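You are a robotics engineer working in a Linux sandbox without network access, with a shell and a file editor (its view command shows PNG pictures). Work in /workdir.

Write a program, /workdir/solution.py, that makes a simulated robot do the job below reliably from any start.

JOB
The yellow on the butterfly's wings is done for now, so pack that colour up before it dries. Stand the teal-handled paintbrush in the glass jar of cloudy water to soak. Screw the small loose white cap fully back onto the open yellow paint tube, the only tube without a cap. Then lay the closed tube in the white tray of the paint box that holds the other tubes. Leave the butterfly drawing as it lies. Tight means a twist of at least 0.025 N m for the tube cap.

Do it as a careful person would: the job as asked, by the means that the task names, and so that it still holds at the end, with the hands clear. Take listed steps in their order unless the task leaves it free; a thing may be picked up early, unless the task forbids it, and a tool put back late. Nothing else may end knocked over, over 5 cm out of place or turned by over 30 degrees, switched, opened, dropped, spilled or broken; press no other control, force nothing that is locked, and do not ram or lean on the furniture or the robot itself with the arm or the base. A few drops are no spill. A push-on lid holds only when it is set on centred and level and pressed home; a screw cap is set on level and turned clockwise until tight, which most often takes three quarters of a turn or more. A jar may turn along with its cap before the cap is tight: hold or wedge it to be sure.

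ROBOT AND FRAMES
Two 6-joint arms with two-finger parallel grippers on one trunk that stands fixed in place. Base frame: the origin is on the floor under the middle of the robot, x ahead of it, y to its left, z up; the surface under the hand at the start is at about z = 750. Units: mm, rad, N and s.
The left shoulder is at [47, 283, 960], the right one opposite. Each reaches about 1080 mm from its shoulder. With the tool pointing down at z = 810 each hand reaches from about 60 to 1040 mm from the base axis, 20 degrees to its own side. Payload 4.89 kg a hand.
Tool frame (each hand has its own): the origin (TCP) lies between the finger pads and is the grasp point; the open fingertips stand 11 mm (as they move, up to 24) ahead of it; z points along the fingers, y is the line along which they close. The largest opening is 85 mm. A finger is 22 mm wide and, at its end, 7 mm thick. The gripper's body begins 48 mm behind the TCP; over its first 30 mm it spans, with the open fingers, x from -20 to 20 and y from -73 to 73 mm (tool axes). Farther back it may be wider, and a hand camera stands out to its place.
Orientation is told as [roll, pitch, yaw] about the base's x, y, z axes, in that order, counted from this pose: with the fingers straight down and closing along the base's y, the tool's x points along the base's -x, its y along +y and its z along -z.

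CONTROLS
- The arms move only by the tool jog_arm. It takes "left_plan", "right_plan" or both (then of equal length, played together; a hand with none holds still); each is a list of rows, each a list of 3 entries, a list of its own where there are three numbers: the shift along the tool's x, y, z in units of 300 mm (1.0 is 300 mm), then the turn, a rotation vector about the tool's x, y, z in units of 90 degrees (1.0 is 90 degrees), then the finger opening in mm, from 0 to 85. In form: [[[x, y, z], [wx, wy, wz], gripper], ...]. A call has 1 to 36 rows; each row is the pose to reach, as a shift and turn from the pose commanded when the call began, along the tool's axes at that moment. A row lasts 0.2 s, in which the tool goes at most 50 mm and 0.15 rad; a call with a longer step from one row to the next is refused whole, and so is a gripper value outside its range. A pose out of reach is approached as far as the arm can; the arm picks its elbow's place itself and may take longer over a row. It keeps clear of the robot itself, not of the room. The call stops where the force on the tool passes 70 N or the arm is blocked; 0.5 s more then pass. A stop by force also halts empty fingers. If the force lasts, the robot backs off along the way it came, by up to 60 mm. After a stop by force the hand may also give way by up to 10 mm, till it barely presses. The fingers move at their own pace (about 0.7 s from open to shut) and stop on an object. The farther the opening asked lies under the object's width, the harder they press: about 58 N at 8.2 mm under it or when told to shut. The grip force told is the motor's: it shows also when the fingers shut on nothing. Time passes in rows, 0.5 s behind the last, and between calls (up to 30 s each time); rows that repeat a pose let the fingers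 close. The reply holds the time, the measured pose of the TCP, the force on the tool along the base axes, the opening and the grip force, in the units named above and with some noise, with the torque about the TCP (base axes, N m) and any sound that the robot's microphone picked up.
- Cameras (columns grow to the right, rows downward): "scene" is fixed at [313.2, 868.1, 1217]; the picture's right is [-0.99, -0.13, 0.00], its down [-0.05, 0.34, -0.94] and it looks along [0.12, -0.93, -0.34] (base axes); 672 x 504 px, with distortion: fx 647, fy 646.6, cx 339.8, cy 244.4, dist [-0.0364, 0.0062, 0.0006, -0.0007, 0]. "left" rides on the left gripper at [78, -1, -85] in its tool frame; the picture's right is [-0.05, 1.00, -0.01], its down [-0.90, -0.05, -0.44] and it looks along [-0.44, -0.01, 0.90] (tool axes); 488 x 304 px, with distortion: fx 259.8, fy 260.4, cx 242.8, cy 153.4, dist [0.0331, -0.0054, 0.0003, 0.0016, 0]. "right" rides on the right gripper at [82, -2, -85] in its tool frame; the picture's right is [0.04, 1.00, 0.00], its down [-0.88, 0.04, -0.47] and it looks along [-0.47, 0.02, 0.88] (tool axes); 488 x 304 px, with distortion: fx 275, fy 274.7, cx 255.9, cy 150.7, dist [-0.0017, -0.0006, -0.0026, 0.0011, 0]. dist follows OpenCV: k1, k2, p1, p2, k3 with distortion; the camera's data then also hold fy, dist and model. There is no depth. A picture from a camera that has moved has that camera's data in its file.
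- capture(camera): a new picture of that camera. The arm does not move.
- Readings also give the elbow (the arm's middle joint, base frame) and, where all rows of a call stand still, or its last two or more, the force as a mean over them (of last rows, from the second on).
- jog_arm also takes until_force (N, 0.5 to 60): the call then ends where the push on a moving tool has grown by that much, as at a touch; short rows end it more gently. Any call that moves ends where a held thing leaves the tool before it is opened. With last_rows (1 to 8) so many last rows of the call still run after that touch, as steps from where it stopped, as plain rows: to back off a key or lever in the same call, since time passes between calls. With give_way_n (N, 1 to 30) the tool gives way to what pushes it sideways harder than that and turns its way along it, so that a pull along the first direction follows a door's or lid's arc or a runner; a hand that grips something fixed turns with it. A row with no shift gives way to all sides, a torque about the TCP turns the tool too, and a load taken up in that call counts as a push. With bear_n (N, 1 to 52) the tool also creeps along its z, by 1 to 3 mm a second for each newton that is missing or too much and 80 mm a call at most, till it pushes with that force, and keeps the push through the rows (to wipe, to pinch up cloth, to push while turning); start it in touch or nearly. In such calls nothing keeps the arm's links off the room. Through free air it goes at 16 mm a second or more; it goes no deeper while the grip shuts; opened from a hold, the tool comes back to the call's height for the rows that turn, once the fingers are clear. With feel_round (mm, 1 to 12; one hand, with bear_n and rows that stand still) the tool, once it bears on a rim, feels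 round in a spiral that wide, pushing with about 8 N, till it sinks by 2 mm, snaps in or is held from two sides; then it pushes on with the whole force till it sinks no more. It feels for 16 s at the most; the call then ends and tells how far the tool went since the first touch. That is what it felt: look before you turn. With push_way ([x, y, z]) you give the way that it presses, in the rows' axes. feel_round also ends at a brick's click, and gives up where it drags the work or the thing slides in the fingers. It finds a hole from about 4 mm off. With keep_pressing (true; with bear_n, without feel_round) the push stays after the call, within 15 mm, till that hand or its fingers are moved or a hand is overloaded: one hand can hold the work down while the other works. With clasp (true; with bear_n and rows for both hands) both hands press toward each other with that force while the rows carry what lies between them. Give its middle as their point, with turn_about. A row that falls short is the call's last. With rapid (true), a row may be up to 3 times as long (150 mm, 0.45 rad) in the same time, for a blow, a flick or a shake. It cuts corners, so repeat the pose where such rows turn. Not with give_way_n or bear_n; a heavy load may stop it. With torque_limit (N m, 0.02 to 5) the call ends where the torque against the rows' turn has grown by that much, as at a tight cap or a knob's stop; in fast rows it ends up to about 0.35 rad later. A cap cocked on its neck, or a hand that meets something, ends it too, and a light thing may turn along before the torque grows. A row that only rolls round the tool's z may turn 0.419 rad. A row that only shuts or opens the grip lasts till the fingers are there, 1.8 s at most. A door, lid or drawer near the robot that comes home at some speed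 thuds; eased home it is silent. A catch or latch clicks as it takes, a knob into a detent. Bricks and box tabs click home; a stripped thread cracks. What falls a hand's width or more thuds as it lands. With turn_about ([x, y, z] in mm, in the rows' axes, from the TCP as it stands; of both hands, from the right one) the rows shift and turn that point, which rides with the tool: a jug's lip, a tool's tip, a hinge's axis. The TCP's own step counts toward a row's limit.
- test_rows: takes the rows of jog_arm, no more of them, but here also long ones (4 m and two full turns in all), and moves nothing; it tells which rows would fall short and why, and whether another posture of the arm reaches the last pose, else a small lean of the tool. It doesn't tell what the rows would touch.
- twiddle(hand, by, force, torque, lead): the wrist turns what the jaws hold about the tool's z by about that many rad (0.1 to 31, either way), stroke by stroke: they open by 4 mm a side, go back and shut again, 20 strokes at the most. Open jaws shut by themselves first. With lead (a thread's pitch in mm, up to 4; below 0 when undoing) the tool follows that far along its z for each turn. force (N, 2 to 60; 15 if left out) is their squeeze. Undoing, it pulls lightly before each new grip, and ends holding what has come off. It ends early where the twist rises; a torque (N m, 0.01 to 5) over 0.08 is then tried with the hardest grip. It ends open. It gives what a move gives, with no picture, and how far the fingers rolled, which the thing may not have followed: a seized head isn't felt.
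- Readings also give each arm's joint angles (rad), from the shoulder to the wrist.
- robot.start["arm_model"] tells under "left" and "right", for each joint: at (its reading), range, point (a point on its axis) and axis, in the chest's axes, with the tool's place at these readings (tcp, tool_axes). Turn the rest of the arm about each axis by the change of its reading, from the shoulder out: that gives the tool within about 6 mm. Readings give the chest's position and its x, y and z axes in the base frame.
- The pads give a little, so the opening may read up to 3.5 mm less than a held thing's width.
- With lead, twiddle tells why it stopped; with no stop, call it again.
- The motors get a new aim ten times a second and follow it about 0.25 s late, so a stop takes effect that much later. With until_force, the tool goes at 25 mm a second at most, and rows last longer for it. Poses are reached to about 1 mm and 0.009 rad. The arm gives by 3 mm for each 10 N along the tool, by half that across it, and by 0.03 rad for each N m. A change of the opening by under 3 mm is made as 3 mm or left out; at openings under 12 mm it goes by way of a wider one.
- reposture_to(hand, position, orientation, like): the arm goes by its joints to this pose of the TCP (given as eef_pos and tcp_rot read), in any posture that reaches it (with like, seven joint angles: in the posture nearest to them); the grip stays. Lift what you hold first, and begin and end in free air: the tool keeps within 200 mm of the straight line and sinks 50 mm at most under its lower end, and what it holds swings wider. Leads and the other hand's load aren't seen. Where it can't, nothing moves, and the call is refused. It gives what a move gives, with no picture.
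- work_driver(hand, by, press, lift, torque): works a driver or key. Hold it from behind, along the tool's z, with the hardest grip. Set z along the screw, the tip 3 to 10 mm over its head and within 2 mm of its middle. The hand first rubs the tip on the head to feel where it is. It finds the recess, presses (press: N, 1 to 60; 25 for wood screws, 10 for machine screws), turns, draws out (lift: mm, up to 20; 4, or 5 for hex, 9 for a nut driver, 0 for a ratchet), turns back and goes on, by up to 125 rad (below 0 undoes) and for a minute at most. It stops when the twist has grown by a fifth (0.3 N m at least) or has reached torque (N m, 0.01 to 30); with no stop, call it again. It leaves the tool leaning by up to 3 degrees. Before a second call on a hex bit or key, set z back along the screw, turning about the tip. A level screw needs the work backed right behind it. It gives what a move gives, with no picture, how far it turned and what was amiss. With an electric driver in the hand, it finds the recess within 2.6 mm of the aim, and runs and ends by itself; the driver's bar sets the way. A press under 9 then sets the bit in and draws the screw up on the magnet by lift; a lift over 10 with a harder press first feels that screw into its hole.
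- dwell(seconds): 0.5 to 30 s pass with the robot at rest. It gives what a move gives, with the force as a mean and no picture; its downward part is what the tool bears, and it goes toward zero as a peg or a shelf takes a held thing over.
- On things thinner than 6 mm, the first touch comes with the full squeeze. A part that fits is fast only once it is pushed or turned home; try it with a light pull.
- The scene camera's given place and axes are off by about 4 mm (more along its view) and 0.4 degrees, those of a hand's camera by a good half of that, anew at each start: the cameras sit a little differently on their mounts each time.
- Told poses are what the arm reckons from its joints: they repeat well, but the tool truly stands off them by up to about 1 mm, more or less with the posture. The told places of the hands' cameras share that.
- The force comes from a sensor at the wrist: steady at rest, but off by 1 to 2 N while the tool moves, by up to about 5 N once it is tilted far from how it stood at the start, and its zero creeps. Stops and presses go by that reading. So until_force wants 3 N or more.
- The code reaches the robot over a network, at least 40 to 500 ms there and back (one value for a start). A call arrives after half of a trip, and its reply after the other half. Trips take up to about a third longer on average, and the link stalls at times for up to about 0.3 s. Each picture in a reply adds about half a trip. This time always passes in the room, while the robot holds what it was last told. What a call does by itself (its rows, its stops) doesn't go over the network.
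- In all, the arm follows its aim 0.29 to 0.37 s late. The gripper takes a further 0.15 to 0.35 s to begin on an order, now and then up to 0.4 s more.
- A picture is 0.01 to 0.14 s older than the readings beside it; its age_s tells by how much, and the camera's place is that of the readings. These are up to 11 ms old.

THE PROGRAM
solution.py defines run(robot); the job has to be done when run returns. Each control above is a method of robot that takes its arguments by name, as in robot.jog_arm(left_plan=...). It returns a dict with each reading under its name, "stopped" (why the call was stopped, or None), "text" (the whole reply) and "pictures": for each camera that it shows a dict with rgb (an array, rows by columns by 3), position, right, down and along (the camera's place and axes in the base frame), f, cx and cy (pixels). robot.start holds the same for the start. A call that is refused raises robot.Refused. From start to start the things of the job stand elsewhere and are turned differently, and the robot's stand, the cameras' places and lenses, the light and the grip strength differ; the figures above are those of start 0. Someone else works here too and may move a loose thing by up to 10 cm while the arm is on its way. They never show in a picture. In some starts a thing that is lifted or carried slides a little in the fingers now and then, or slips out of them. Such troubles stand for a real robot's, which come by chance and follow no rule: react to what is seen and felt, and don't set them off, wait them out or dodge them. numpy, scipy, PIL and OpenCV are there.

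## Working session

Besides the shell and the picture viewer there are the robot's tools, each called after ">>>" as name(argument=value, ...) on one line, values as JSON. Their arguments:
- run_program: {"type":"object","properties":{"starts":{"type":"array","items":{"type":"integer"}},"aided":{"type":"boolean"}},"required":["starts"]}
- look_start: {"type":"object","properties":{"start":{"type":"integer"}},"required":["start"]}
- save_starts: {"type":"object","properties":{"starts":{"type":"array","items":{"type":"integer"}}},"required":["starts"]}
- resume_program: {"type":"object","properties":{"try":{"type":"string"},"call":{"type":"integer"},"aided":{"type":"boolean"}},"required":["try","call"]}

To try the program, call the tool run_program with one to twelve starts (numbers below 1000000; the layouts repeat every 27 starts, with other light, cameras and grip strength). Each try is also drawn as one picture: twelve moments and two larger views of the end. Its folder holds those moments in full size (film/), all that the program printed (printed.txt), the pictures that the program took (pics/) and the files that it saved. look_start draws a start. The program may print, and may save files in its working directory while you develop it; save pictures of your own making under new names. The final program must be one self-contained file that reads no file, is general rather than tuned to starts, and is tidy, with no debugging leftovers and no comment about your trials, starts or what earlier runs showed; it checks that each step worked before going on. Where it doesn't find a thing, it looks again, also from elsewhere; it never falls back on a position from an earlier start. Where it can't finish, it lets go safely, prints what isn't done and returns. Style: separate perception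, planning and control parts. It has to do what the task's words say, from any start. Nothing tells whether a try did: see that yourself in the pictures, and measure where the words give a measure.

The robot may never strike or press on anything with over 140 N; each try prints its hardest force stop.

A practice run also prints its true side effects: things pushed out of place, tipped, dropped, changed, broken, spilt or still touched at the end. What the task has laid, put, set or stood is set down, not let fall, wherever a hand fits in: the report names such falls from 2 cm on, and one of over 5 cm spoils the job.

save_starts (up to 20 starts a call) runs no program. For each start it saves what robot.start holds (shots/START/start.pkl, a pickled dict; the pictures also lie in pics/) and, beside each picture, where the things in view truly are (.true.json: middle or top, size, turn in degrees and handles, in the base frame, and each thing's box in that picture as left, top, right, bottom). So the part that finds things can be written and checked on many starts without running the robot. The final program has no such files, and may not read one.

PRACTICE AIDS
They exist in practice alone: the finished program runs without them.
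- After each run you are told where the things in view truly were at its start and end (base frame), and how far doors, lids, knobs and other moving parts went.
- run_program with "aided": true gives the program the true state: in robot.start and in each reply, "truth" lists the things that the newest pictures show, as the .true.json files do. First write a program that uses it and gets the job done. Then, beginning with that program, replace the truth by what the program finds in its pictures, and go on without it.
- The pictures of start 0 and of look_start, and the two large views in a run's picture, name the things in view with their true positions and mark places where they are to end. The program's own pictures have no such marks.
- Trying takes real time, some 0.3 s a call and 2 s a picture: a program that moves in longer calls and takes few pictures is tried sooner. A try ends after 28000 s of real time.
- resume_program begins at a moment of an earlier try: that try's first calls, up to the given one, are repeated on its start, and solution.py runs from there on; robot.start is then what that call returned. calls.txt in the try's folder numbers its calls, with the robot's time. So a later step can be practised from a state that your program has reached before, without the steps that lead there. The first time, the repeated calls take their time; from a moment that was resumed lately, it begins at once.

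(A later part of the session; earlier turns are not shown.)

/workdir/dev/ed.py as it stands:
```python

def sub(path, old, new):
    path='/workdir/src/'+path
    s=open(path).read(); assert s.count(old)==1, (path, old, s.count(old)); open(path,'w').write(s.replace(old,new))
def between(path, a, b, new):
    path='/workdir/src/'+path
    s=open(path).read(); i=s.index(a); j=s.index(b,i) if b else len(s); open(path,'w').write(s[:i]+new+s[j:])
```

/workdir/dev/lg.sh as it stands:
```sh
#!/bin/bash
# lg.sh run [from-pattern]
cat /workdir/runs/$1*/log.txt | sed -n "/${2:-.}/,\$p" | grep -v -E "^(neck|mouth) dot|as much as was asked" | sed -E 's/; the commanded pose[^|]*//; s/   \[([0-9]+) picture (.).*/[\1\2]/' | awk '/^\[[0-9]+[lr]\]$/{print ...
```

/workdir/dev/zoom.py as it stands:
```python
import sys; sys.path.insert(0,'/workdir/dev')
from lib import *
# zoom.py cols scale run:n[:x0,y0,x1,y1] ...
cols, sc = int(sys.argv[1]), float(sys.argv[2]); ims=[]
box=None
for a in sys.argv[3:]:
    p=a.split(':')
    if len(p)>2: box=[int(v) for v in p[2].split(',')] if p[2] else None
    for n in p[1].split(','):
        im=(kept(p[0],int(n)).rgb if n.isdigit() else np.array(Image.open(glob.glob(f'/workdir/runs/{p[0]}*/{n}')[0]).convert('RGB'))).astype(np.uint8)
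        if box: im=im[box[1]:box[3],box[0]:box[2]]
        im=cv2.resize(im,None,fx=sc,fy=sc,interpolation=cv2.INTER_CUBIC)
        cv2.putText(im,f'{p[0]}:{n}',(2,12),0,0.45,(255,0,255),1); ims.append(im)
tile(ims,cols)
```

>>> run_program(starts=[0,2,4,5,6,7])

```text
start 0: the program ran to its end; ended at 346 s after 202 calls; force stops 0; side effects: none; picture: runs/016_start0/film.png
truly, at the start (base frame, mm): teal paintbrush middle [562.0, 171.0, 754.0], turned -5.0 degrees; water jar middle [471.0, 248.0, 796.0], turned -57.0 degrees; lemon yellow paint tube middle [487.0, -73.0, 755.0], turned -97.0 degrees; moulded tube tray middle [859.0, -419.0, 757.0], turned -97.0 degrees; butterfly drawing middle [807.0, -180.0, 751.0], its own corners [[672.0, -58.0, 751.0], [647.0, -267.0, 751.0], [942.0, -302.0, 751.0], [967.0, -94.0, 751.0]], 100% lying open; paint-stained palette middle [660.0, -405.0, 759.0], turned -79.0 degrees; tube cap middle [792.0, -339.0, 760.0], turned 83.0 degrees; tube cap middle [789.0, -356.0, 760.0], turned 83.0 degrees; tube cap middle [786.0, -372.0, 760.0], turned 83.0 degrees; tube cap middle [785.0, -390.0, 760.0], turned 83.0 degrees; tube cap middle [783.0, -406.0, 760.0], turned 83.0 degrees; crimson lake paint tube middle [828.0, -343.0, 760.0], turned 83.0 degrees; scarlet lake paint tube middle [825.0, -360.0, 760.0], turned 83.0 degrees; tube cap middle [781.0, -424.0, 760.0], turned 83.0 degrees; burnt sienna paint tube middle [823.0, -377.0, 760.0], turned 83.0 degrees; vermilion paint tube middle [821.0, -394.0, 760.0], turned 83.0 degrees
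truly, at the end (base frame, mm): teal paintbrush middle [468.0, 270.0, 838.0], turned -8.0 degrees; water jar middle [471.0, 248.0, 796.0], turned -57.0 degrees; lemon yellow paint tube middle [915.0, -353.0, 762.0], turned 82.0 degrees; moulded tube tray middle [859.0, -419.0, 757.0], turned -97.0 degrees; butterfly drawing middle [807.0, -180.0, 751.0], its own corners [[672.0, -58.0, 751.0], [647.0, -267.0, 751.0], [942.0, -302.0, 751.0], [967.0, -94.0, 751.0]], 100% lying open; paint-stained palette middle [660.0, -405.0, 759.0], turned -79.0 degrees; eraser middle [661.0, 124.0, 756.0], turned -21.0 degrees; colour test sheet middle [739.0, 230.0, 751.0], its own corners [[634.0, 304.0, 751.0], [633.0, 156.0, 751.0], [843.0, 155.0, 751.0], [844.0, 303.0, 751.0]], 100% lying open; ruler middle [756.0, 425.0, 752.0], turned 17.0 degrees; tube cap middle [789.0, -356.0, 760.0], turned 83.0 degrees; tube cap middle [792.0, -339.0, 760.0], turned 83.0 degrees; tube cap middle [786.0, -372.0, 760.0], turned 83.0 degrees; tube cap middle [785.0, -390.0, 760.0], turned 83.0 degrees; tube cap middle [783.0, -406.0, 760.0], turned 83.0 degrees

start 2: the program ran to its end; ended at 602 s after 302 calls; force stops 0; side effects: tube lemon yellow is still touched; tube lemon yellow/cap is still touched; picture: runs/016_start2/film.png
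truly, at the start (base frame, mm): teal paintbrush middle [491.0, 249.0, 754.0], turned 3.0 degrees; water jar middle [365.0, 330.0, 797.0], turned 100.0 degrees; lemon yellow paint tube middle [452.0, -3.0, 756.0], turned -89.0 degrees; moulded tube tray middle [868.0, -293.0, 758.0], turned -89.0 degrees; butterfly drawing middle [783.0, -64.0, 751.0], its own corners [[632.0, 38.0, 752.0], [637.0, -172.0, 752.0], [934.0, -166.0, 752.0], [929.0, 44.0, 752.0]], 100% lying open; tube cap middle [458.0, -102.0, 757.0], turned -45.0 degrees; paint-stained palette middle [677.0, -315.0, 759.0], turned -63.0 degrees; tube cap middle [791.0, -223.0, 760.0], turned 91.0 degrees; tube cap middle [790.0, -240.0, 760.0], turned 91.0 degrees; tube cap middle [790.0, -257.0, 760.0], turned 91.0 degrees; eraser middle [543.0, 175.0, 756.0], turned -64.0 degrees; tube cap middle [791.0, -274.0, 760.0], turned 91.0 degrees; tube cap middle [791.0, -291.0, 760.0], turned 91.0 degrees; crimson lake paint tube middle [827.0, -222.0, 760.0], turned 91.0 degrees; scarlet lake paint tube middle [826.0, -239.0, 760.0], turned 91.0 degrees; tube cap middle [792.0, -308.0, 760.0], turned 91.0 degrees
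truly, at the end (base frame, mm): teal paintbrush middle [358.0, 352.0, 839.0], turned 19.0 degrees; water jar middle [365.0, 330.0, 797.0], turned 100.0 degrees; lemon yellow paint tube middle [470.0, -142.0, 804.0], turned -17.0 degrees; moulded tube tray middle [868.0, -293.0, 758.0], turned -89.0 degrees; butterfly drawing middle [783.0, -64.0, 751.0], its own corners [[632.0, 38.0, 752.0], [637.0, -172.0, 752.0], [934.0, -166.0, 752.0], [929.0, 44.0, 752.0]], 100% lying open; tube cap middle [468.0, -124.0, 842.0], turned 126.0 degrees; paint-stained palette middle [677.0, -315.0, 759.0], turned -63.0 degrees; eraser middle [543.0, 175.0, 756.0], turned -64.0 degrees; tube cap middle [791.0, -223.0, 760.0], turned 91.0 degrees; tube cap middle [790.0, -240.0, 760.0], turned 91.0 degrees; tube cap middle [790.0, -257.0, 760.0], turned 91.0 degrees; tube cap middle [791.0, -274.0, 760.0], turned 91.0 degrees; tube cap middle [791.0, -291.0, 760.0], turned 91.0 degrees; sketching pencil middle [697.0, 144.0, 754.0], turned -93.0 degrees; tube cap middle [792.0, -308.0, 760.0], turned 91.0 degrees; crimson lake paint tube middle [827.0, -222.0, 760.0], turned 91.0 degrees
Not done: the cap's thread did not catch

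start 4: the program ran to its end; ended at 75 s after 40 calls; force stops 0; side effects: none; picture: runs/016_start4/film.png
truly, at the start (base frame, mm): teal paintbrush middle [535.0, 237.0, 756.0], turned 3.0 degrees; water jar middle [414.0, 106.0, 798.0], turned 10.0 degrees; lemon yellow paint tube middle [495.0, -16.0, 757.0], turned -89.0 degrees; moulded tube tray middle [910.0, -307.0, 759.0], turned -89.0 degrees; butterfly drawing middle [826.0, -77.0, 753.0], its own corners [[676.0, 25.0, 753.0], [680.0, -185.0, 753.0], [977.0, -179.0, 753.0], [973.0, 30.0, 753.0]], 100% lying open; paint-stained palette middle [712.0, -325.0, 761.0], turned -77.0 degrees; eraser middle [649.0, 203.0, 758.0], turned -112.0 degrees; tube cap middle [833.0, -305.0, 762.0], turned 91.0 degrees; tube cap middle [834.0, -322.0, 762.0], turned 91.0 degrees; tube cap middle [834.0, -339.0, 762.0], turned 91.0 degrees; tube cap middle [833.0, -288.0, 762.0], turned 91.0 degrees; tube cap middle [832.0, -271.0, 762.0], turned 91.0 degrees; tube cap middle [834.0, -356.0, 762.0], turned 91.0 degrees; tube cap middle [832.0, -254.0, 762.0], turned 91.0 degrees; tube cap middle [835.0, -373.0, 762.0], turned 91.0 degrees; mixing dish middle [722.0, -497.0, 763.0], turned -65.0 degrees
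truly, at the end (base frame, mm): teal paintbrush middle [405.0, 127.0, 840.0], turned 26.0 degrees; water jar middle [414.0, 106.0, 798.0], turned 10.0 degrees; lemon yellow paint tube middle [495.0, -16.0, 757.0], turned -89.0 degrees; moulded tube tray middle [910.0, -307.0, 759.0], turned -89.0 degrees; butterfly drawing middle [826.0, -77.0, 753.0], its own corners [[676.0, 25.0, 753.0], [680.0, -185.0, 753.0], [977.0, -179.0, 753.0], [973.0, 30.0, 753.0]], 100% lying open; tube cap middle [502.0, -125.0, 758.0], turned -88.0 degrees; eraser middle [649.0, 203.0, 758.0], turned -112.0 degrees; sketching pencil middle [740.0, 131.0, 756.0], turned -93.0 degrees; colour test sheet middle [702.0, 319.0, 753.0], its own corners [[588.0, 379.0, 753.0], [608.0, 232.0, 753.0], [816.0, 260.0, 753.0], [796.0, 406.0, 753.0]], 100% lying open; paint-stained palette middle [712.0, -325.0, 761.0], turned -77.0 degrees; ruler middle [706.0, 498.0, 754.0], turned 14.0 degrees; crimson lake paint tube middle [869.0, -236.0, 762.0], turned 91.0 degrees; scarlet lake paint tube middle [868.0, -253.0, 762.0], turned 91.0 degrees; tube cap middle [833.0, -305.0, 762.0], turned 91.0 degrees
Not done: the right hand has no clear way

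start 5: the program ran to its end; ended at 116 s after 63 calls; force stops 0; side effects: the hand isn't clear of tube lemon yellow; picture: runs/016_start5/film.png
truly, at the start (base frame, mm): teal paintbrush middle [571.0, 176.0, 753.0], turned 177.0 degrees; water jar middle [504.0, 404.0, 796.0], turned 39.0 degrees; lemon yellow paint tube middle [489.0, -66.0, 755.0], turned -96.0 degrees; moulded tube tray middle [858.0, -414.0, 757.0], turned -97.0 degrees; butterfly drawing middle [808.0, -175.0, 750.0], its own corners [[673.0, -52.0, 751.0], [647.0, -261.0, 751.0], [942.0, -297.0, 751.0], [968.0, -89.0, 751.0]], 100% lying open; tube cap middle [504.0, -166.0, 756.0], turned -138.0 degrees; eraser middle [637.0, 89.0, 755.0], turned -105.0 degrees; colour test sheet middle [740.0, 235.0, 750.0], its own corners [[636.0, 310.0, 751.0], [635.0, 162.0, 751.0], [845.0, 160.0, 751.0], [846.0, 308.0, 751.0]], 100% lying open; paint-stained palette middle [666.0, -400.0, 759.0], turned -139.0 degrees; tube cap middle [792.0, -333.0, 759.0], turned 83.0 degrees; tube cap middle [789.0, -350.0, 759.0], turned 83.0 degrees; tube cap middle [786.0, -367.0, 759.0], turned 83.0 degrees; tube cap middle [785.0, -384.0, 759.0], turned 83.0 degrees; crimson lake paint tube middle [828.0, -338.0, 759.0], turned 83.0 degrees; scarlet lake paint tube middle [825.0, -355.0, 759.0], turned 83.0 degrees; tube cap middle [782.0, -401.0, 759.0], turned 83.0 degrees
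truly, at the end (base frame, mm): teal paintbrush middle [504.0, 427.0, 838.0], turned 109.0 degrees; water jar middle [504.0, 404.0, 796.0], turned 39.0 degrees; lemon yellow paint tube middle [487.0, -67.0, 755.0], turned -96.0 degrees; moulded tube tray middle [858.0, -414.0, 757.0], turned -97.0 degrees; butterfly drawing middle [808.0, -175.0, 750.0], its own corners [[673.0, -52.0, 751.0], [647.0, -261.0, 751.0], [942.0, -297.0, 751.0], [968.0, -89.0, 751.0]], 100% lying open; tube cap middle [504.0, -166.0, 756.0], turned -138.0 degrees; eraser middle [637.0, 89.0, 755.0], turned -105.0 degrees; sketching pencil middle [752.0, 43.0, 754.0], turned -102.0 degrees; paint-stained palette middle [666.0, -400.0, 759.0], turned -139.0 degrees; colour test sheet middle [740.0, 235.0, 750.0], its own corners [[636.0, 310.0, 751.0], [635.0, 162.0, 751.0], [845.0, 160.0, 751.0], [846.0, 308.0, 751.0]], 100% lying open; crimson lake paint tube middle [828.0, -338.0, 759.0], turned 83.0 degrees; scarlet lake paint tube middle [825.0, -355.0, 759.0], turned 83.0 degrees; burnt sienna paint tube middle [822.0, -372.0, 759.0], turned 83.0 degrees; vermilion paint tube middle [821.0, -389.0, 759.0], turned 83.0 degrees; ruler middle [777.0, 429.0, 752.0], turned -14.0 degrees
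Not done: the right arm stopped on its way: stopped in row 4 (right hand): the held thing left the tool; the commanded pose is now the measured one

start 6: the program ran to its end; ended at 352 s after 182 calls; force stops 0; side effects: none; picture: runs/016_start6/film.png
truly, at the start (base frame, mm): teal paintbrush middle [501.0, 214.0, 750.0], turned 1.0 degrees; water jar middle [293.0, 386.0, 792.0], turned 1.0 degrees; lemon yellow paint tube middle [455.0, -36.0, 751.0], turned -90.0 degrees; moulded tube tray middle [860.0, -340.0, 753.0], turned -91.0 degrees; butterfly drawing middle [783.0, -108.0, 747.0], its own corners [[635.0, -1.0, 747.0], [633.0, -211.0, 747.0], [930.0, -214.0, 747.0], [932.0, -4.0, 747.0]], 100% lying open; tube cap middle [467.0, -127.0, 752.0], turned -60.0 degrees; colour test sheet middle [670.0, 292.0, 747.0], its own corners [[558.0, 355.0, 747.0], [573.0, 208.0, 747.0], [782.0, 229.0, 747.0], [767.0, 376.0, 747.0]], 100% lying open; eraser middle [567.0, 174.0, 752.0], turned -96.0 degrees; paint-stained palette middle [660.0, -353.0, 755.0], turned -49.0 degrees; tube cap middle [785.0, -267.0, 756.0], turned 89.0 degrees; tube cap middle [784.0, -284.0, 756.0], turned 89.0 degrees; tube cap middle [783.0, -301.0, 756.0], turned 89.0 degrees; stone paperweight middle [796.0, 417.0, 760.0], turned -49.0 degrees; tube cap middle [784.0, -318.0, 756.0], turned 89.0 degrees; crimson lake paint tube middle [821.0, -267.0, 756.0], turned 89.0 degrees; tube cap middle [783.0, -335.0, 756.0], turned 89.0 degrees
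truly, at the end (base frame, mm): teal paintbrush middle [285.0, 408.0, 835.0], turned 31.0 degrees; water jar middle [293.0, 386.0, 792.0], turned 1.0 degrees; lemon yellow paint tube middle [904.0, -266.0, 757.0], turned 96.0 degrees; moulded tube tray middle [860.0, -340.0, 753.0], turned -91.0 degrees; butterfly drawing middle [783.0, -108.0, 747.0], its own corners [[635.0, -1.0, 747.0], [633.0, -211.0, 747.0], [930.0, -214.0, 747.0], [932.0, -4.0, 747.0]], 100% lying open; eraser middle [567.0, 174.0, 752.0], turned -96.0 degrees; paint-stained palette middle [660.0, -353.0, 755.0], turned -49.0 degrees; colour test sheet middle [670.0, 292.0, 747.0], its own corners [[558.0, 355.0, 747.0], [573.0, 208.0, 747.0], [782.0, 229.0, 747.0], [767.0, 376.0, 747.0]], 100% lying open; mixing dish middle [642.0, -525.0, 757.0], turned -101.0 degrees; tube cap middle [783.0, -301.0, 756.0], turned 89.0 degrees; tube cap middle [784.0, -284.0, 756.0], turned 89.0 degrees; tube cap middle [784.0, -318.0, 756.0], turned 89.0 degrees; tube cap middle [783.0, -335.0, 756.0], turned 89.0 degrees; tube cap middle [785.0, -267.0, 756.0], turned 89.0 degrees; tube cap middle [784.0, -353.0, 756.0], turned 89.0 degrees; sketching pencil middle [703.0, 103.0, 750.0], turned -95.0 degrees
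truly, parts that move: spray bottle trigger turns from 0 (shut) to 20 (open) degrees: -0 at the start, -0 to -0 on the way, -0 at the end

start 7: the program ran to its end; ended at 20 s after 14 calls; force stops 1, the hardest at 70 N; side effects: brush is still touched; picture: runs/016_start7/film.png
truly, at the start (base frame, mm): teal paintbrush middle [527.0, 216.0, 753.0], turned -5.0 degrees; water jar middle [361.0, 265.0, 796.0], turned -38.0 degrees; lemon yellow paint tube middle [457.0, -30.0, 755.0], turned -97.0 degrees; moulded tube tray middle [833.0, -370.0, 757.0], turned -96.0 degrees; butterfly drawing middle [778.0, -131.0, 750.0], its own corners [[641.0, -11.0, 751.0], [619.0, -220.0, 751.0], [914.0, -251.0, 751.0], [936.0, -42.0, 751.0]], 100% lying open; tube cap middle [465.0, -136.0, 756.0], turned -127.0 degrees; eraser middle [599.0, 165.0, 755.0], turned -78.0 degrees; paint-stained palette middle [635.0, -376.0, 758.0], turned -135.0 degrees; tube cap middle [765.0, -290.0, 759.0], turned 84.0 degrees; tube cap middle [762.0, -307.0, 759.0], turned 84.0 degrees; tube cap middle [760.0, -324.0, 759.0], turned 84.0 degrees; colour test sheet middle [703.0, 278.0, 750.0], its own corners [[598.0, 351.0, 751.0], [599.0, 203.0, 751.0], [809.0, 204.0, 751.0], [808.0, 352.0, 751.0]], 100% lying open; tube cap middle [759.0, -341.0, 759.0], turned 84.0 degrees
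truly, at the end (base frame, mm): teal paintbrush middle [530.0, 216.0, 753.0], turned -6.0 degrees; water jar middle [361.0, 265.0, 796.0], turned -38.0 degrees; lemon yellow paint tube middle [457.0, -30.0, 755.0], turned -97.0 degrees; moulded tube tray middle [833.0, -370.0, 757.0], turned -96.0 degrees; butterfly drawing middle [778.0, -131.0, 750.0], its own corners [[641.0, -11.0, 751.0], [619.0, -220.0, 751.0], [914.0, -251.0, 751.0], [936.0, -42.0, 751.0]], 100% lying open; eraser middle [599.0, 165.0, 755.0], turned -78.0 degrees; colour test sheet middle [703.0, 278.0, 750.0], its own corners [[598.0, 351.0, 751.0], [599.0, 203.0, 751.0], [809.0, 204.0, 751.0], [808.0, 352.0, 751.0]], 100% lying open; sketching pencil middle [718.0, 86.0, 753.0], turned -101.0 degrees; stone paperweight middle [833.0, 397.0, 762.0], turned -84.0 degrees; ruler middle [782.0, 484.0, 751.0], turned 9.0 degrees; tube cap middle [465.0, -136.0, 756.0], turned -127.0 degrees; paint-stained palette middle [635.0, -376.0, 758.0], turned -135.0 degrees; tube cap middle [765.0, -290.0, 759.0], turned 84.0 degrees; tube cap middle [762.0, -307.0, 759.0], turned 84.0 degrees; tube cap middle [760.0, -324.0, 759.0], turned 84.0 degrees; stone paperweight middle [960.0, 370.0, 762.0], turned 4.0 degrees
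Not done: the fingers missed the brush
```

```bash
cd /workdir
echo == 7; dev/lg.sh 016_start7 | tail -5; tail -6 runs/016_start7/trace.txt | cut -c1-100; echo == 5; dev/lg.sh 016_start5 "home tube" | cut -c1-120;  tail -3 runs/016_start5/trace.txt | sed 's/.* R /R /'; echo == 4; dev/lg.sh 016_start4 "brush in jar" | cut -c1-100; echo == 2; dev/lg.sh 016_start2 "neck in hand" | grep -v "^turn\|^pull" | sed 's/\[[0-9]*[lr]\]//g' | cut -c1-92 | head -24
```

```text
== 7
[4l]search brush <[523.9, 219.5, 750.0] 85.2d s=0.47 >
[6l]home brush <[529.4, 219.5, 750.0] 85.1d s=1.12 >
touch True 750.60 750.00
   [14 t=20.1] stops so far: 1, the hardest at 70 N stopped in row 1 (left hand): the force on the tool passed its limit at 70 N (the readings are from after the stop)| w 0.00 85.20 f 5.70 0.10
brush grip 0.00 5.70
9 t=13.8 ['left_plan'] L [532.4, 249.3, 774.6] F[-1.1, 0.6, -0.5] w30.4 g0.0 R [512.9, -226.2, 1114.
10 t=14.9 ['left_plan'] L [532.5, 249.5, 775.6] F[-1.2, 0.3, -1.1] w30.4 g0.1 R [513.0, -226.2, 1114
11 t=16.1 ['left_plan'] L [530.9, 249.7, 775.6] F[-0.9, -0.1, -0.8] w30.4 g0.0 R [513.0, -226.2, 111
12 t=17.2 ['left_plan'] L [532.7, 249.5, 775.8] F[-1.0, 0.8, -0.4] w30.4 g0.0 R [513.0, -226.2, 1114
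13 t=18.6 ['left_plan'] L [532.6, 249.5, 775.8] F[-1.0, 0.5, -0.5] w10.4 g0.1 R [512.9, -226.2, 1114
14 t=20.1 ['left_plan'] L [533.3, 248.8, 779.6] F[-1.7, 0.0, 5.2] w0.0 g5.7 R [512.9, -226.3, 1114.1
== 5
home tube <[489.1, -66.8, 750.3] 353.6d s=1.16 >
touch True 750.46 750.30
  squeeze 16.60 16.80 0.00
  squeeze 16.20 16.40 1.20
  squeeze 15.80 16.40 0.70
  squeeze 15.40 15.90 3.10
  squeeze 15.00 15.90 4.10
  squeeze 14.60 15.90 4.90
   [61 t=113.5] stopped in row 1 (right hand): the held thing left the tool| w 40.00 15.90 f 0.10 5.80
  squeeze 14.20 15.90 5.80
neck in hand [-19.0, -0.0, 17.29]
[62r]   [63 t=115.4] stopped in row 4 (right hand): the held thing left the tool| w 40.00 14.00 f 0.10 0.20
R [505.1, -68.6, 775.5] F[0.1, 0.3, -0.4] w18.4 g0.1
R [505.0, -68.6, 775.6] F[-0.3, 0.2, -0.5] w15.9 g5.8
R [505.0, -68.5, 795.6] F[0.6, -0.1, -0.8] w14.0 g0.2
== 4
brush in jar 1.00
[33r]search cap <[502.3, -125.8, 752.6] 0.0d s=0.55 >
[36r]search tube <[494.3, -16.3, 752.6] -0.2d s=0.92 >
[38r]calibrate <[496.3, -15.4, 752.6] 0.2d s=1.04 >
[40r]calibrate <[495.3, -16.3, 752.6] 1.1d s=0.96 >
camera shift [-0.86, 0.61, 0.0]
== 2
neck in hand [-18.66, -0.0, 17.42]
calibrate <[458.3, -99.5, 751.2] -45.0d s=0.93 >
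calibrate <[456.2, -104.0, 751.2] -45.0d s=0.80 >
camera shift [-0.04, 2.71, 0.0]
home cap <[458.2, -102.2, 751.2] -45.0d s=0.80 >
touch True 751.38 751.16
cap grip 10.50 29.20
neck [-0.44, -0.54, -0.9] [0.0, 0.26, 0.0] [-0.11, 0.09, 0.03, 0.1, 0.14, -0.0, -0.04, -0.18
mouth [0.61, -0.05] [0.45, -0.17, 0.55] [-0.12, -0.07, 0.03, -0.1, 0.08, 0.18]
neck off [0.44, -0.08, 1.04]
touch [0.0, 0.0, 0.3] [0.0, 0.2, -0.5] RF [-1.3, -0.1, 2.0] T -9 15.60 6.60 9.80 22.40
touch [0.6, 0.0, -0.8] [0.3, 0.1, -1.1] RF [-0.5, 0.1, 2.5] T -4 15.60 6.00 9.80 21.60
touch [0.3, 0.5, -0.2] [0.1, 0.3, -1.2] RF [-0.5, -0.4, 2.7] T -4 15.60 6.40 9.80 21.70
touch [-0.3, 0.5, -0.9] [-1.0, 0.3, -1.3] RF [0.0, -0.7, 2.3] T 26 15.60 5.50 9.80 21.50
touch [-0.6, 0.0, -1.6] [-1.3, -0.1, -3.6] RF [-0.8, -0.2, 5.2] T 8 15.60 6.30 9.40 22.10
touch [-0.3, -0.5, -2.7] [0.2, 0.4, -3.6] RF [-0.2, 0.2, 2.2] T 0 15.60 5.20 9.40 22.20
touch [0.3, -0.5, -3.3] [-0.0, -0.5, -3.7] RF [0.3, -0.0, 1.9] T 22 15.60 5.80 9.40 21.90
touch [0.0, 0.0, -3.4] [0.1, 0.3, -3.7] RF [0.4, 0.1, 2.0] T 3 15.60 5.50 9.40 21.80
touch [1.1, 0.0, -2.8] [1.5, 0.8, -3.7] RF [0.4, -0.3, 1.8] T 0 15.60 5.60 9.40 21.80
touch [0.9, 0.6, -3.4] [0.7, 0.2, -3.9] RF [0.0, -0.4, 1.7] T -4 15.60 4.50 9.40 21.20
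touch [0.3, 1.0, -3.0] [0.4, 1.2, -3.7] RF [0.4, 0.1, 2.1] T 4 15.60 5.10 9.40 21.60
touch [-0.3, 1.0, -2.8] [-0.4, 0.2, -3.7] RF [-0.1, 0.2, 1.9] T 0 15.60 6.00 9.40 21.30
touch [-0.9, 0.6, -2.8] [-0.8, -0.3, -3.7] RF [0.1, 0.2, 1.3] T 16 15.60 5.10 9.40 21.30
touch [-1.1, 0.0, -2.8] [-1.1, 0.5, -3.7] RF [-0.2, 0.3, 2.3] T 22 15.20 5.00 9.40 21.30
```

```bash
cd /workdir && grep -h "brush grip\|cap grip" runs/016*/log.txt | tr '\n' ';'; echo; awk '$1>66 && $1<135 {printf "%s:", $1; for(i=1;i<=NF;i++) if($i ~ /^[wg][0-9]/ && c++<2) printf "%s ", $i; c=0}' runs/016_start2/trace.txt; echo; N=$(grep "picture right" runs/016_start2/log.txt | tr -dc '0-9\n' | tail -21 | head -10 | paste -sd,); echo $N; python3 dev/zoom.py 5 3.5 016_start2:$(echo $N | cut -d, -f4-10):185,224,275,304 016_start2:$(echo $N | cut -d, -f1-3):105,190,195,270
```

```text
brush grip 6.30 56.40;brush grip 6.30 56.40;brush grip 6.30 55.90;cap grip 10.50 34.00;brush grip 6.20 90.40;brush grip 6.20 19.30;cap grip 10.50 29.20;brush grip 6.50 85.80;brush grip 6.50 70.00;brush grip 6.50 86.30;brush grip 6.40 54.90;brush grip 6.40 54.40;brush grip 6.40 55.10;brush grip 6.50 44.30;cap grip 10.10 27.90;brush grip 0.00 5.70;
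68:w60.1 g0.1 70:w26.1 g0.3 71:w26.1 g0.0 72:w26.1 g0.1 73:w26.1 g0.3 74:w26.1 g0.0 75:w26.1 g0.1 76:w26.1 g0.1 77:w26.1 g0.0 78:w14.0 g0.0 79:w10.5 g29.2 80:w10.5 g29.1 81:w10.5 g29.0 82:w10.5 g29.6 83:w10.5 g29.9 85:w10.5 g29.7 87:w10.5 g29.1 89:w10.5 g29.7 90:w10.5 g29.0 92:w9.8 g21.2 94:w9.8 g21.5 96:w9.8 g21.1 98:w9.8 g21.1 99:w9.8 g20.5 100:w9.8 g20.9 101:w9.8 g20.7 102:w9.8 g21.0 103:w9.8 g20.3 104:w9.8 g22.1 105:w9.8 g21.5 106:w9.8 g22.5 107:w9.8 g21.4 108:w9.8 g21.5 109:w9.8 g22.0 110:w9.8 g21.8 111:w9.8 g22.4 113:w9.8 g21.2 114:w9.8 g21.8 115:w9.8 g21.6 116:w9.8 g21.8 117:w9.8 g21.7 118:w9.8 g21.2 119:w9.8 g21.5 120:w9.8 g21.6 122:w9.8 g21.8 123:w9.8 g21.9 124:w9.8 g21.6 125:w9.8 g21.9 126:w9.8 g22.1 127:w9.8 g21.5 128:w9.8 g21.5 129:w9.8 g22.2 130:w9.8 g21.7 131:w9.8 g22.1 132:w9.8 g22.1 133:w9.8 g21.7 
84,86,88,112,121,134,144,153,166,177
```

View /tmp/a.png

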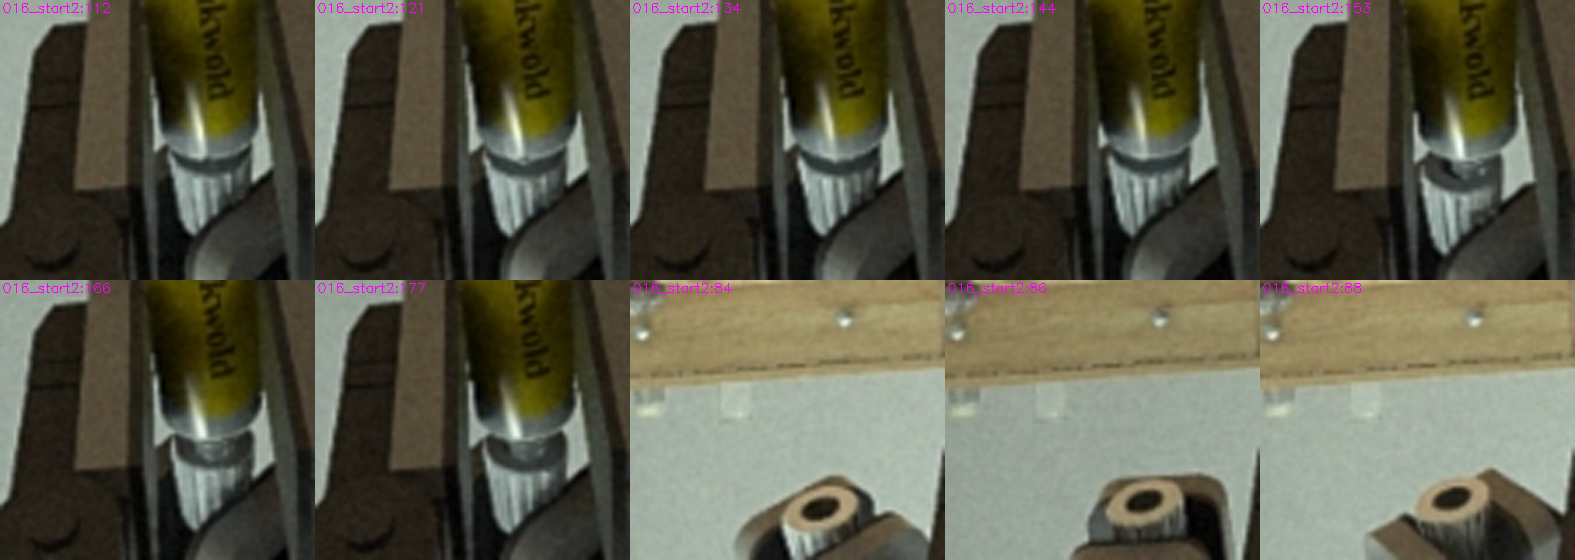

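```bash
cd /workdir && for s in 0 6; do dev/lg.sh 016_start$s "neck off" | grep -v "^turn\|^pull" | cut -c1-125 | awk '!/^twist/ || n++<5'; done; python3 dev/zoom.py 3 1.1 016_start0:$(grep "picture right" runs/016_start0/log.txt | tr -dc '0-9\n' | tail -3 | paste -sd,) 016_start6:$(grep "picture right" runs/016_start6/log.txt | tr -dc '0-9\n' | tail -3 | paste -sd,)
```

```text
neck off [-0.66, -0.63, 0.49]
touch [0.0, 0.0, 0.9] [0.0, 0.6, -0.1] RF [-0.2, 1.0, 2.3] T 40 15.50 9.10 10.10 30.80
[115r]touch [0.6, 0.0, -0.4] [0.2, -0.4, -2.3] RF [-0.4, 0.0, 4.7] T 18 15.50 8.80 10.10 30.30
[124r]touch [0.3, 0.5, 0.4] [0.3, 0.8, -0.2] RF [0.4, 0.2, 1.5] T 4 15.50 8.30 10.10 30.90
[143r]turn [0.3, 0.5, 0.7] [0.5, 0.5, -0.1] RF [0.1, 0.1, 1.9] T 27 15.50 7.90 10.10 30.30
[163r]firm [0.3, 0.5, 0.5] [0.7, 0.4, 0.9] RF [-0.6, -0.0, -1.0] T 17 14.70 23.10 10.10 29.90
regrip [0.3, 0.5, 0.5] [0.4, 0.7, -0.4] RF [-0.7, 0.4, -0.9] T 22 14.70 22.20 9.70 36.70
   [176 t=301.7] stopped in row 17 (left hand): the torque grew by the amount asked| w 9.70 14.70 f 36.80 22.50
twist 0.098 at 3.57 [0.3, 0.5, 1.1] [0.5, 0.4, 0.9] RF [-2.4, 1.3, 1.2] T 103 14.70 21.70 9.70 37.30
[181r][184r][185l][189r]search tray <[859.0, -413.5, 751.0] 353.0d s=0.24 >
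[191r]tray <[860.2, -412.3, 751.0] 349.6d s=0.24 > <[913.1, -352.9, 751.0] 349.6d s=0.07 >
[193r]lowered False [-0.36, -0.15, -35.94] 14.50 20.30
[197r][201r]
neck off [0.24, -0.54, -0.27]
touch [0.0, 0.0, 3.9] [-0.5, 0.5, 2.5] RF [-0.3, 0.8, 2.0] T -13 14.40 5.70 10.10 27.60
[124r]turn [0.0, 0.0, 4.1] [-0.5, 0.2, 2.7] RF [-0.4, 0.7, 2.8] T -13 14.40 6.30 10.10 27.80
[142r]firm [0.0, 0.0, 4.4] [-0.8, -0.0, 3.3] RF [-0.7, -0.2, -0.2] T -8 13.70 22.50 10.10 27.70
regrip [0.0, 0.0, 4.4] [-0.4, 0.1, 3.7] RF [0.8, -0.1, 0.2] T -4 13.70 21.40 10.40 29.80
   [155 t=299.6] stopped in row 16 (left hand): the torque grew by the amount asked| w 10.40 13.70 f 29.80 22.20
twist 0.065 at 3.55 [0.0, 0.0, 5.0] [-0.5, -0.2, 4.5] RF [0.4, 0.7, -0.1] T 53 13.70 22.20 10.40 29.80
[160r][163r][164l][168r]search tray None
[170r]search tray <[857.9, -338.4, 747.1] -1.4d s=0.29 >
[172r]tray <[861.5, -343.4, 747.1] -0.5d s=0.18 > <[903.4, -275.8, 747.1] -0.5d s=0.18 >
[174r]lowered False [0.07, 0.16, -33.15] 13.70 22.00
[177r][181r]
```

View /tmp/a.png

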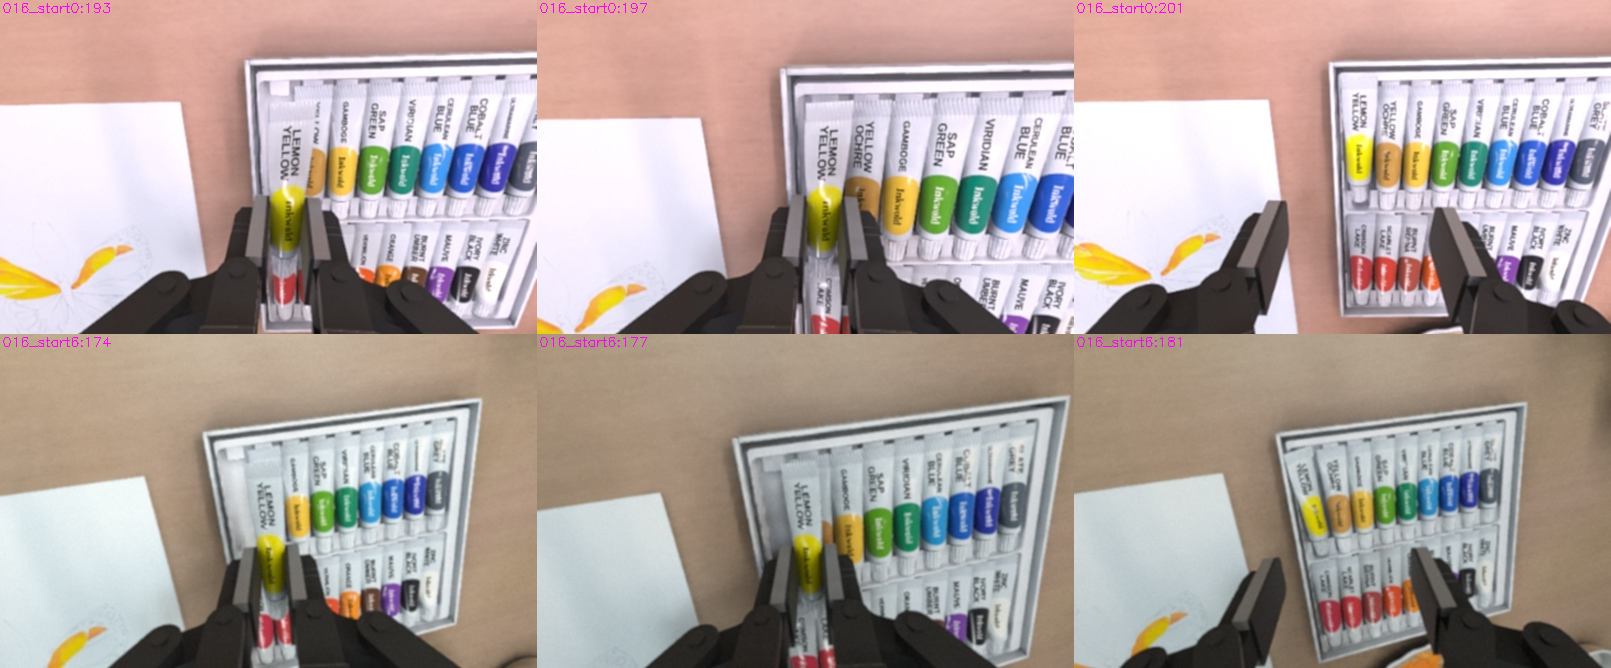

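```bash
cd /workdir && ls && ls src dev runs | head -100 && wc -l src/*
```

```text
dev
pics
runs
shots
solution.py
src
start0
dev:
base.py
build.sh
crops.py
devhooks.py
ed.py
lg.sh
lib.py
mont.py
zoom.py

runs:
002_start1
003_start1
004_start1
005_start1
006_start1
006_start2
007_start1
008_start1
009_start1
010_start1
011_start1
012_start1
013_start1
014_start1
014_start2
014_start3
015_start1
015_start2
015_start3
016_start0
016_start2
016_start4
016_start5
016_start6
016_start7

src:
a_head.py
b_view.py
c_find.py
d_cap.py
e_plan.py
f_control.py
f_screw.py
g_job.py
   62 src/a_head.py
   99 src/b_view.py
  266 src/c_find.py
   96 src/d_cap.py
  116 src/e_plan.py
  126 src/f_control.py
  154 src/f_screw.py
  272 src/g_job.py
 1191 total
```

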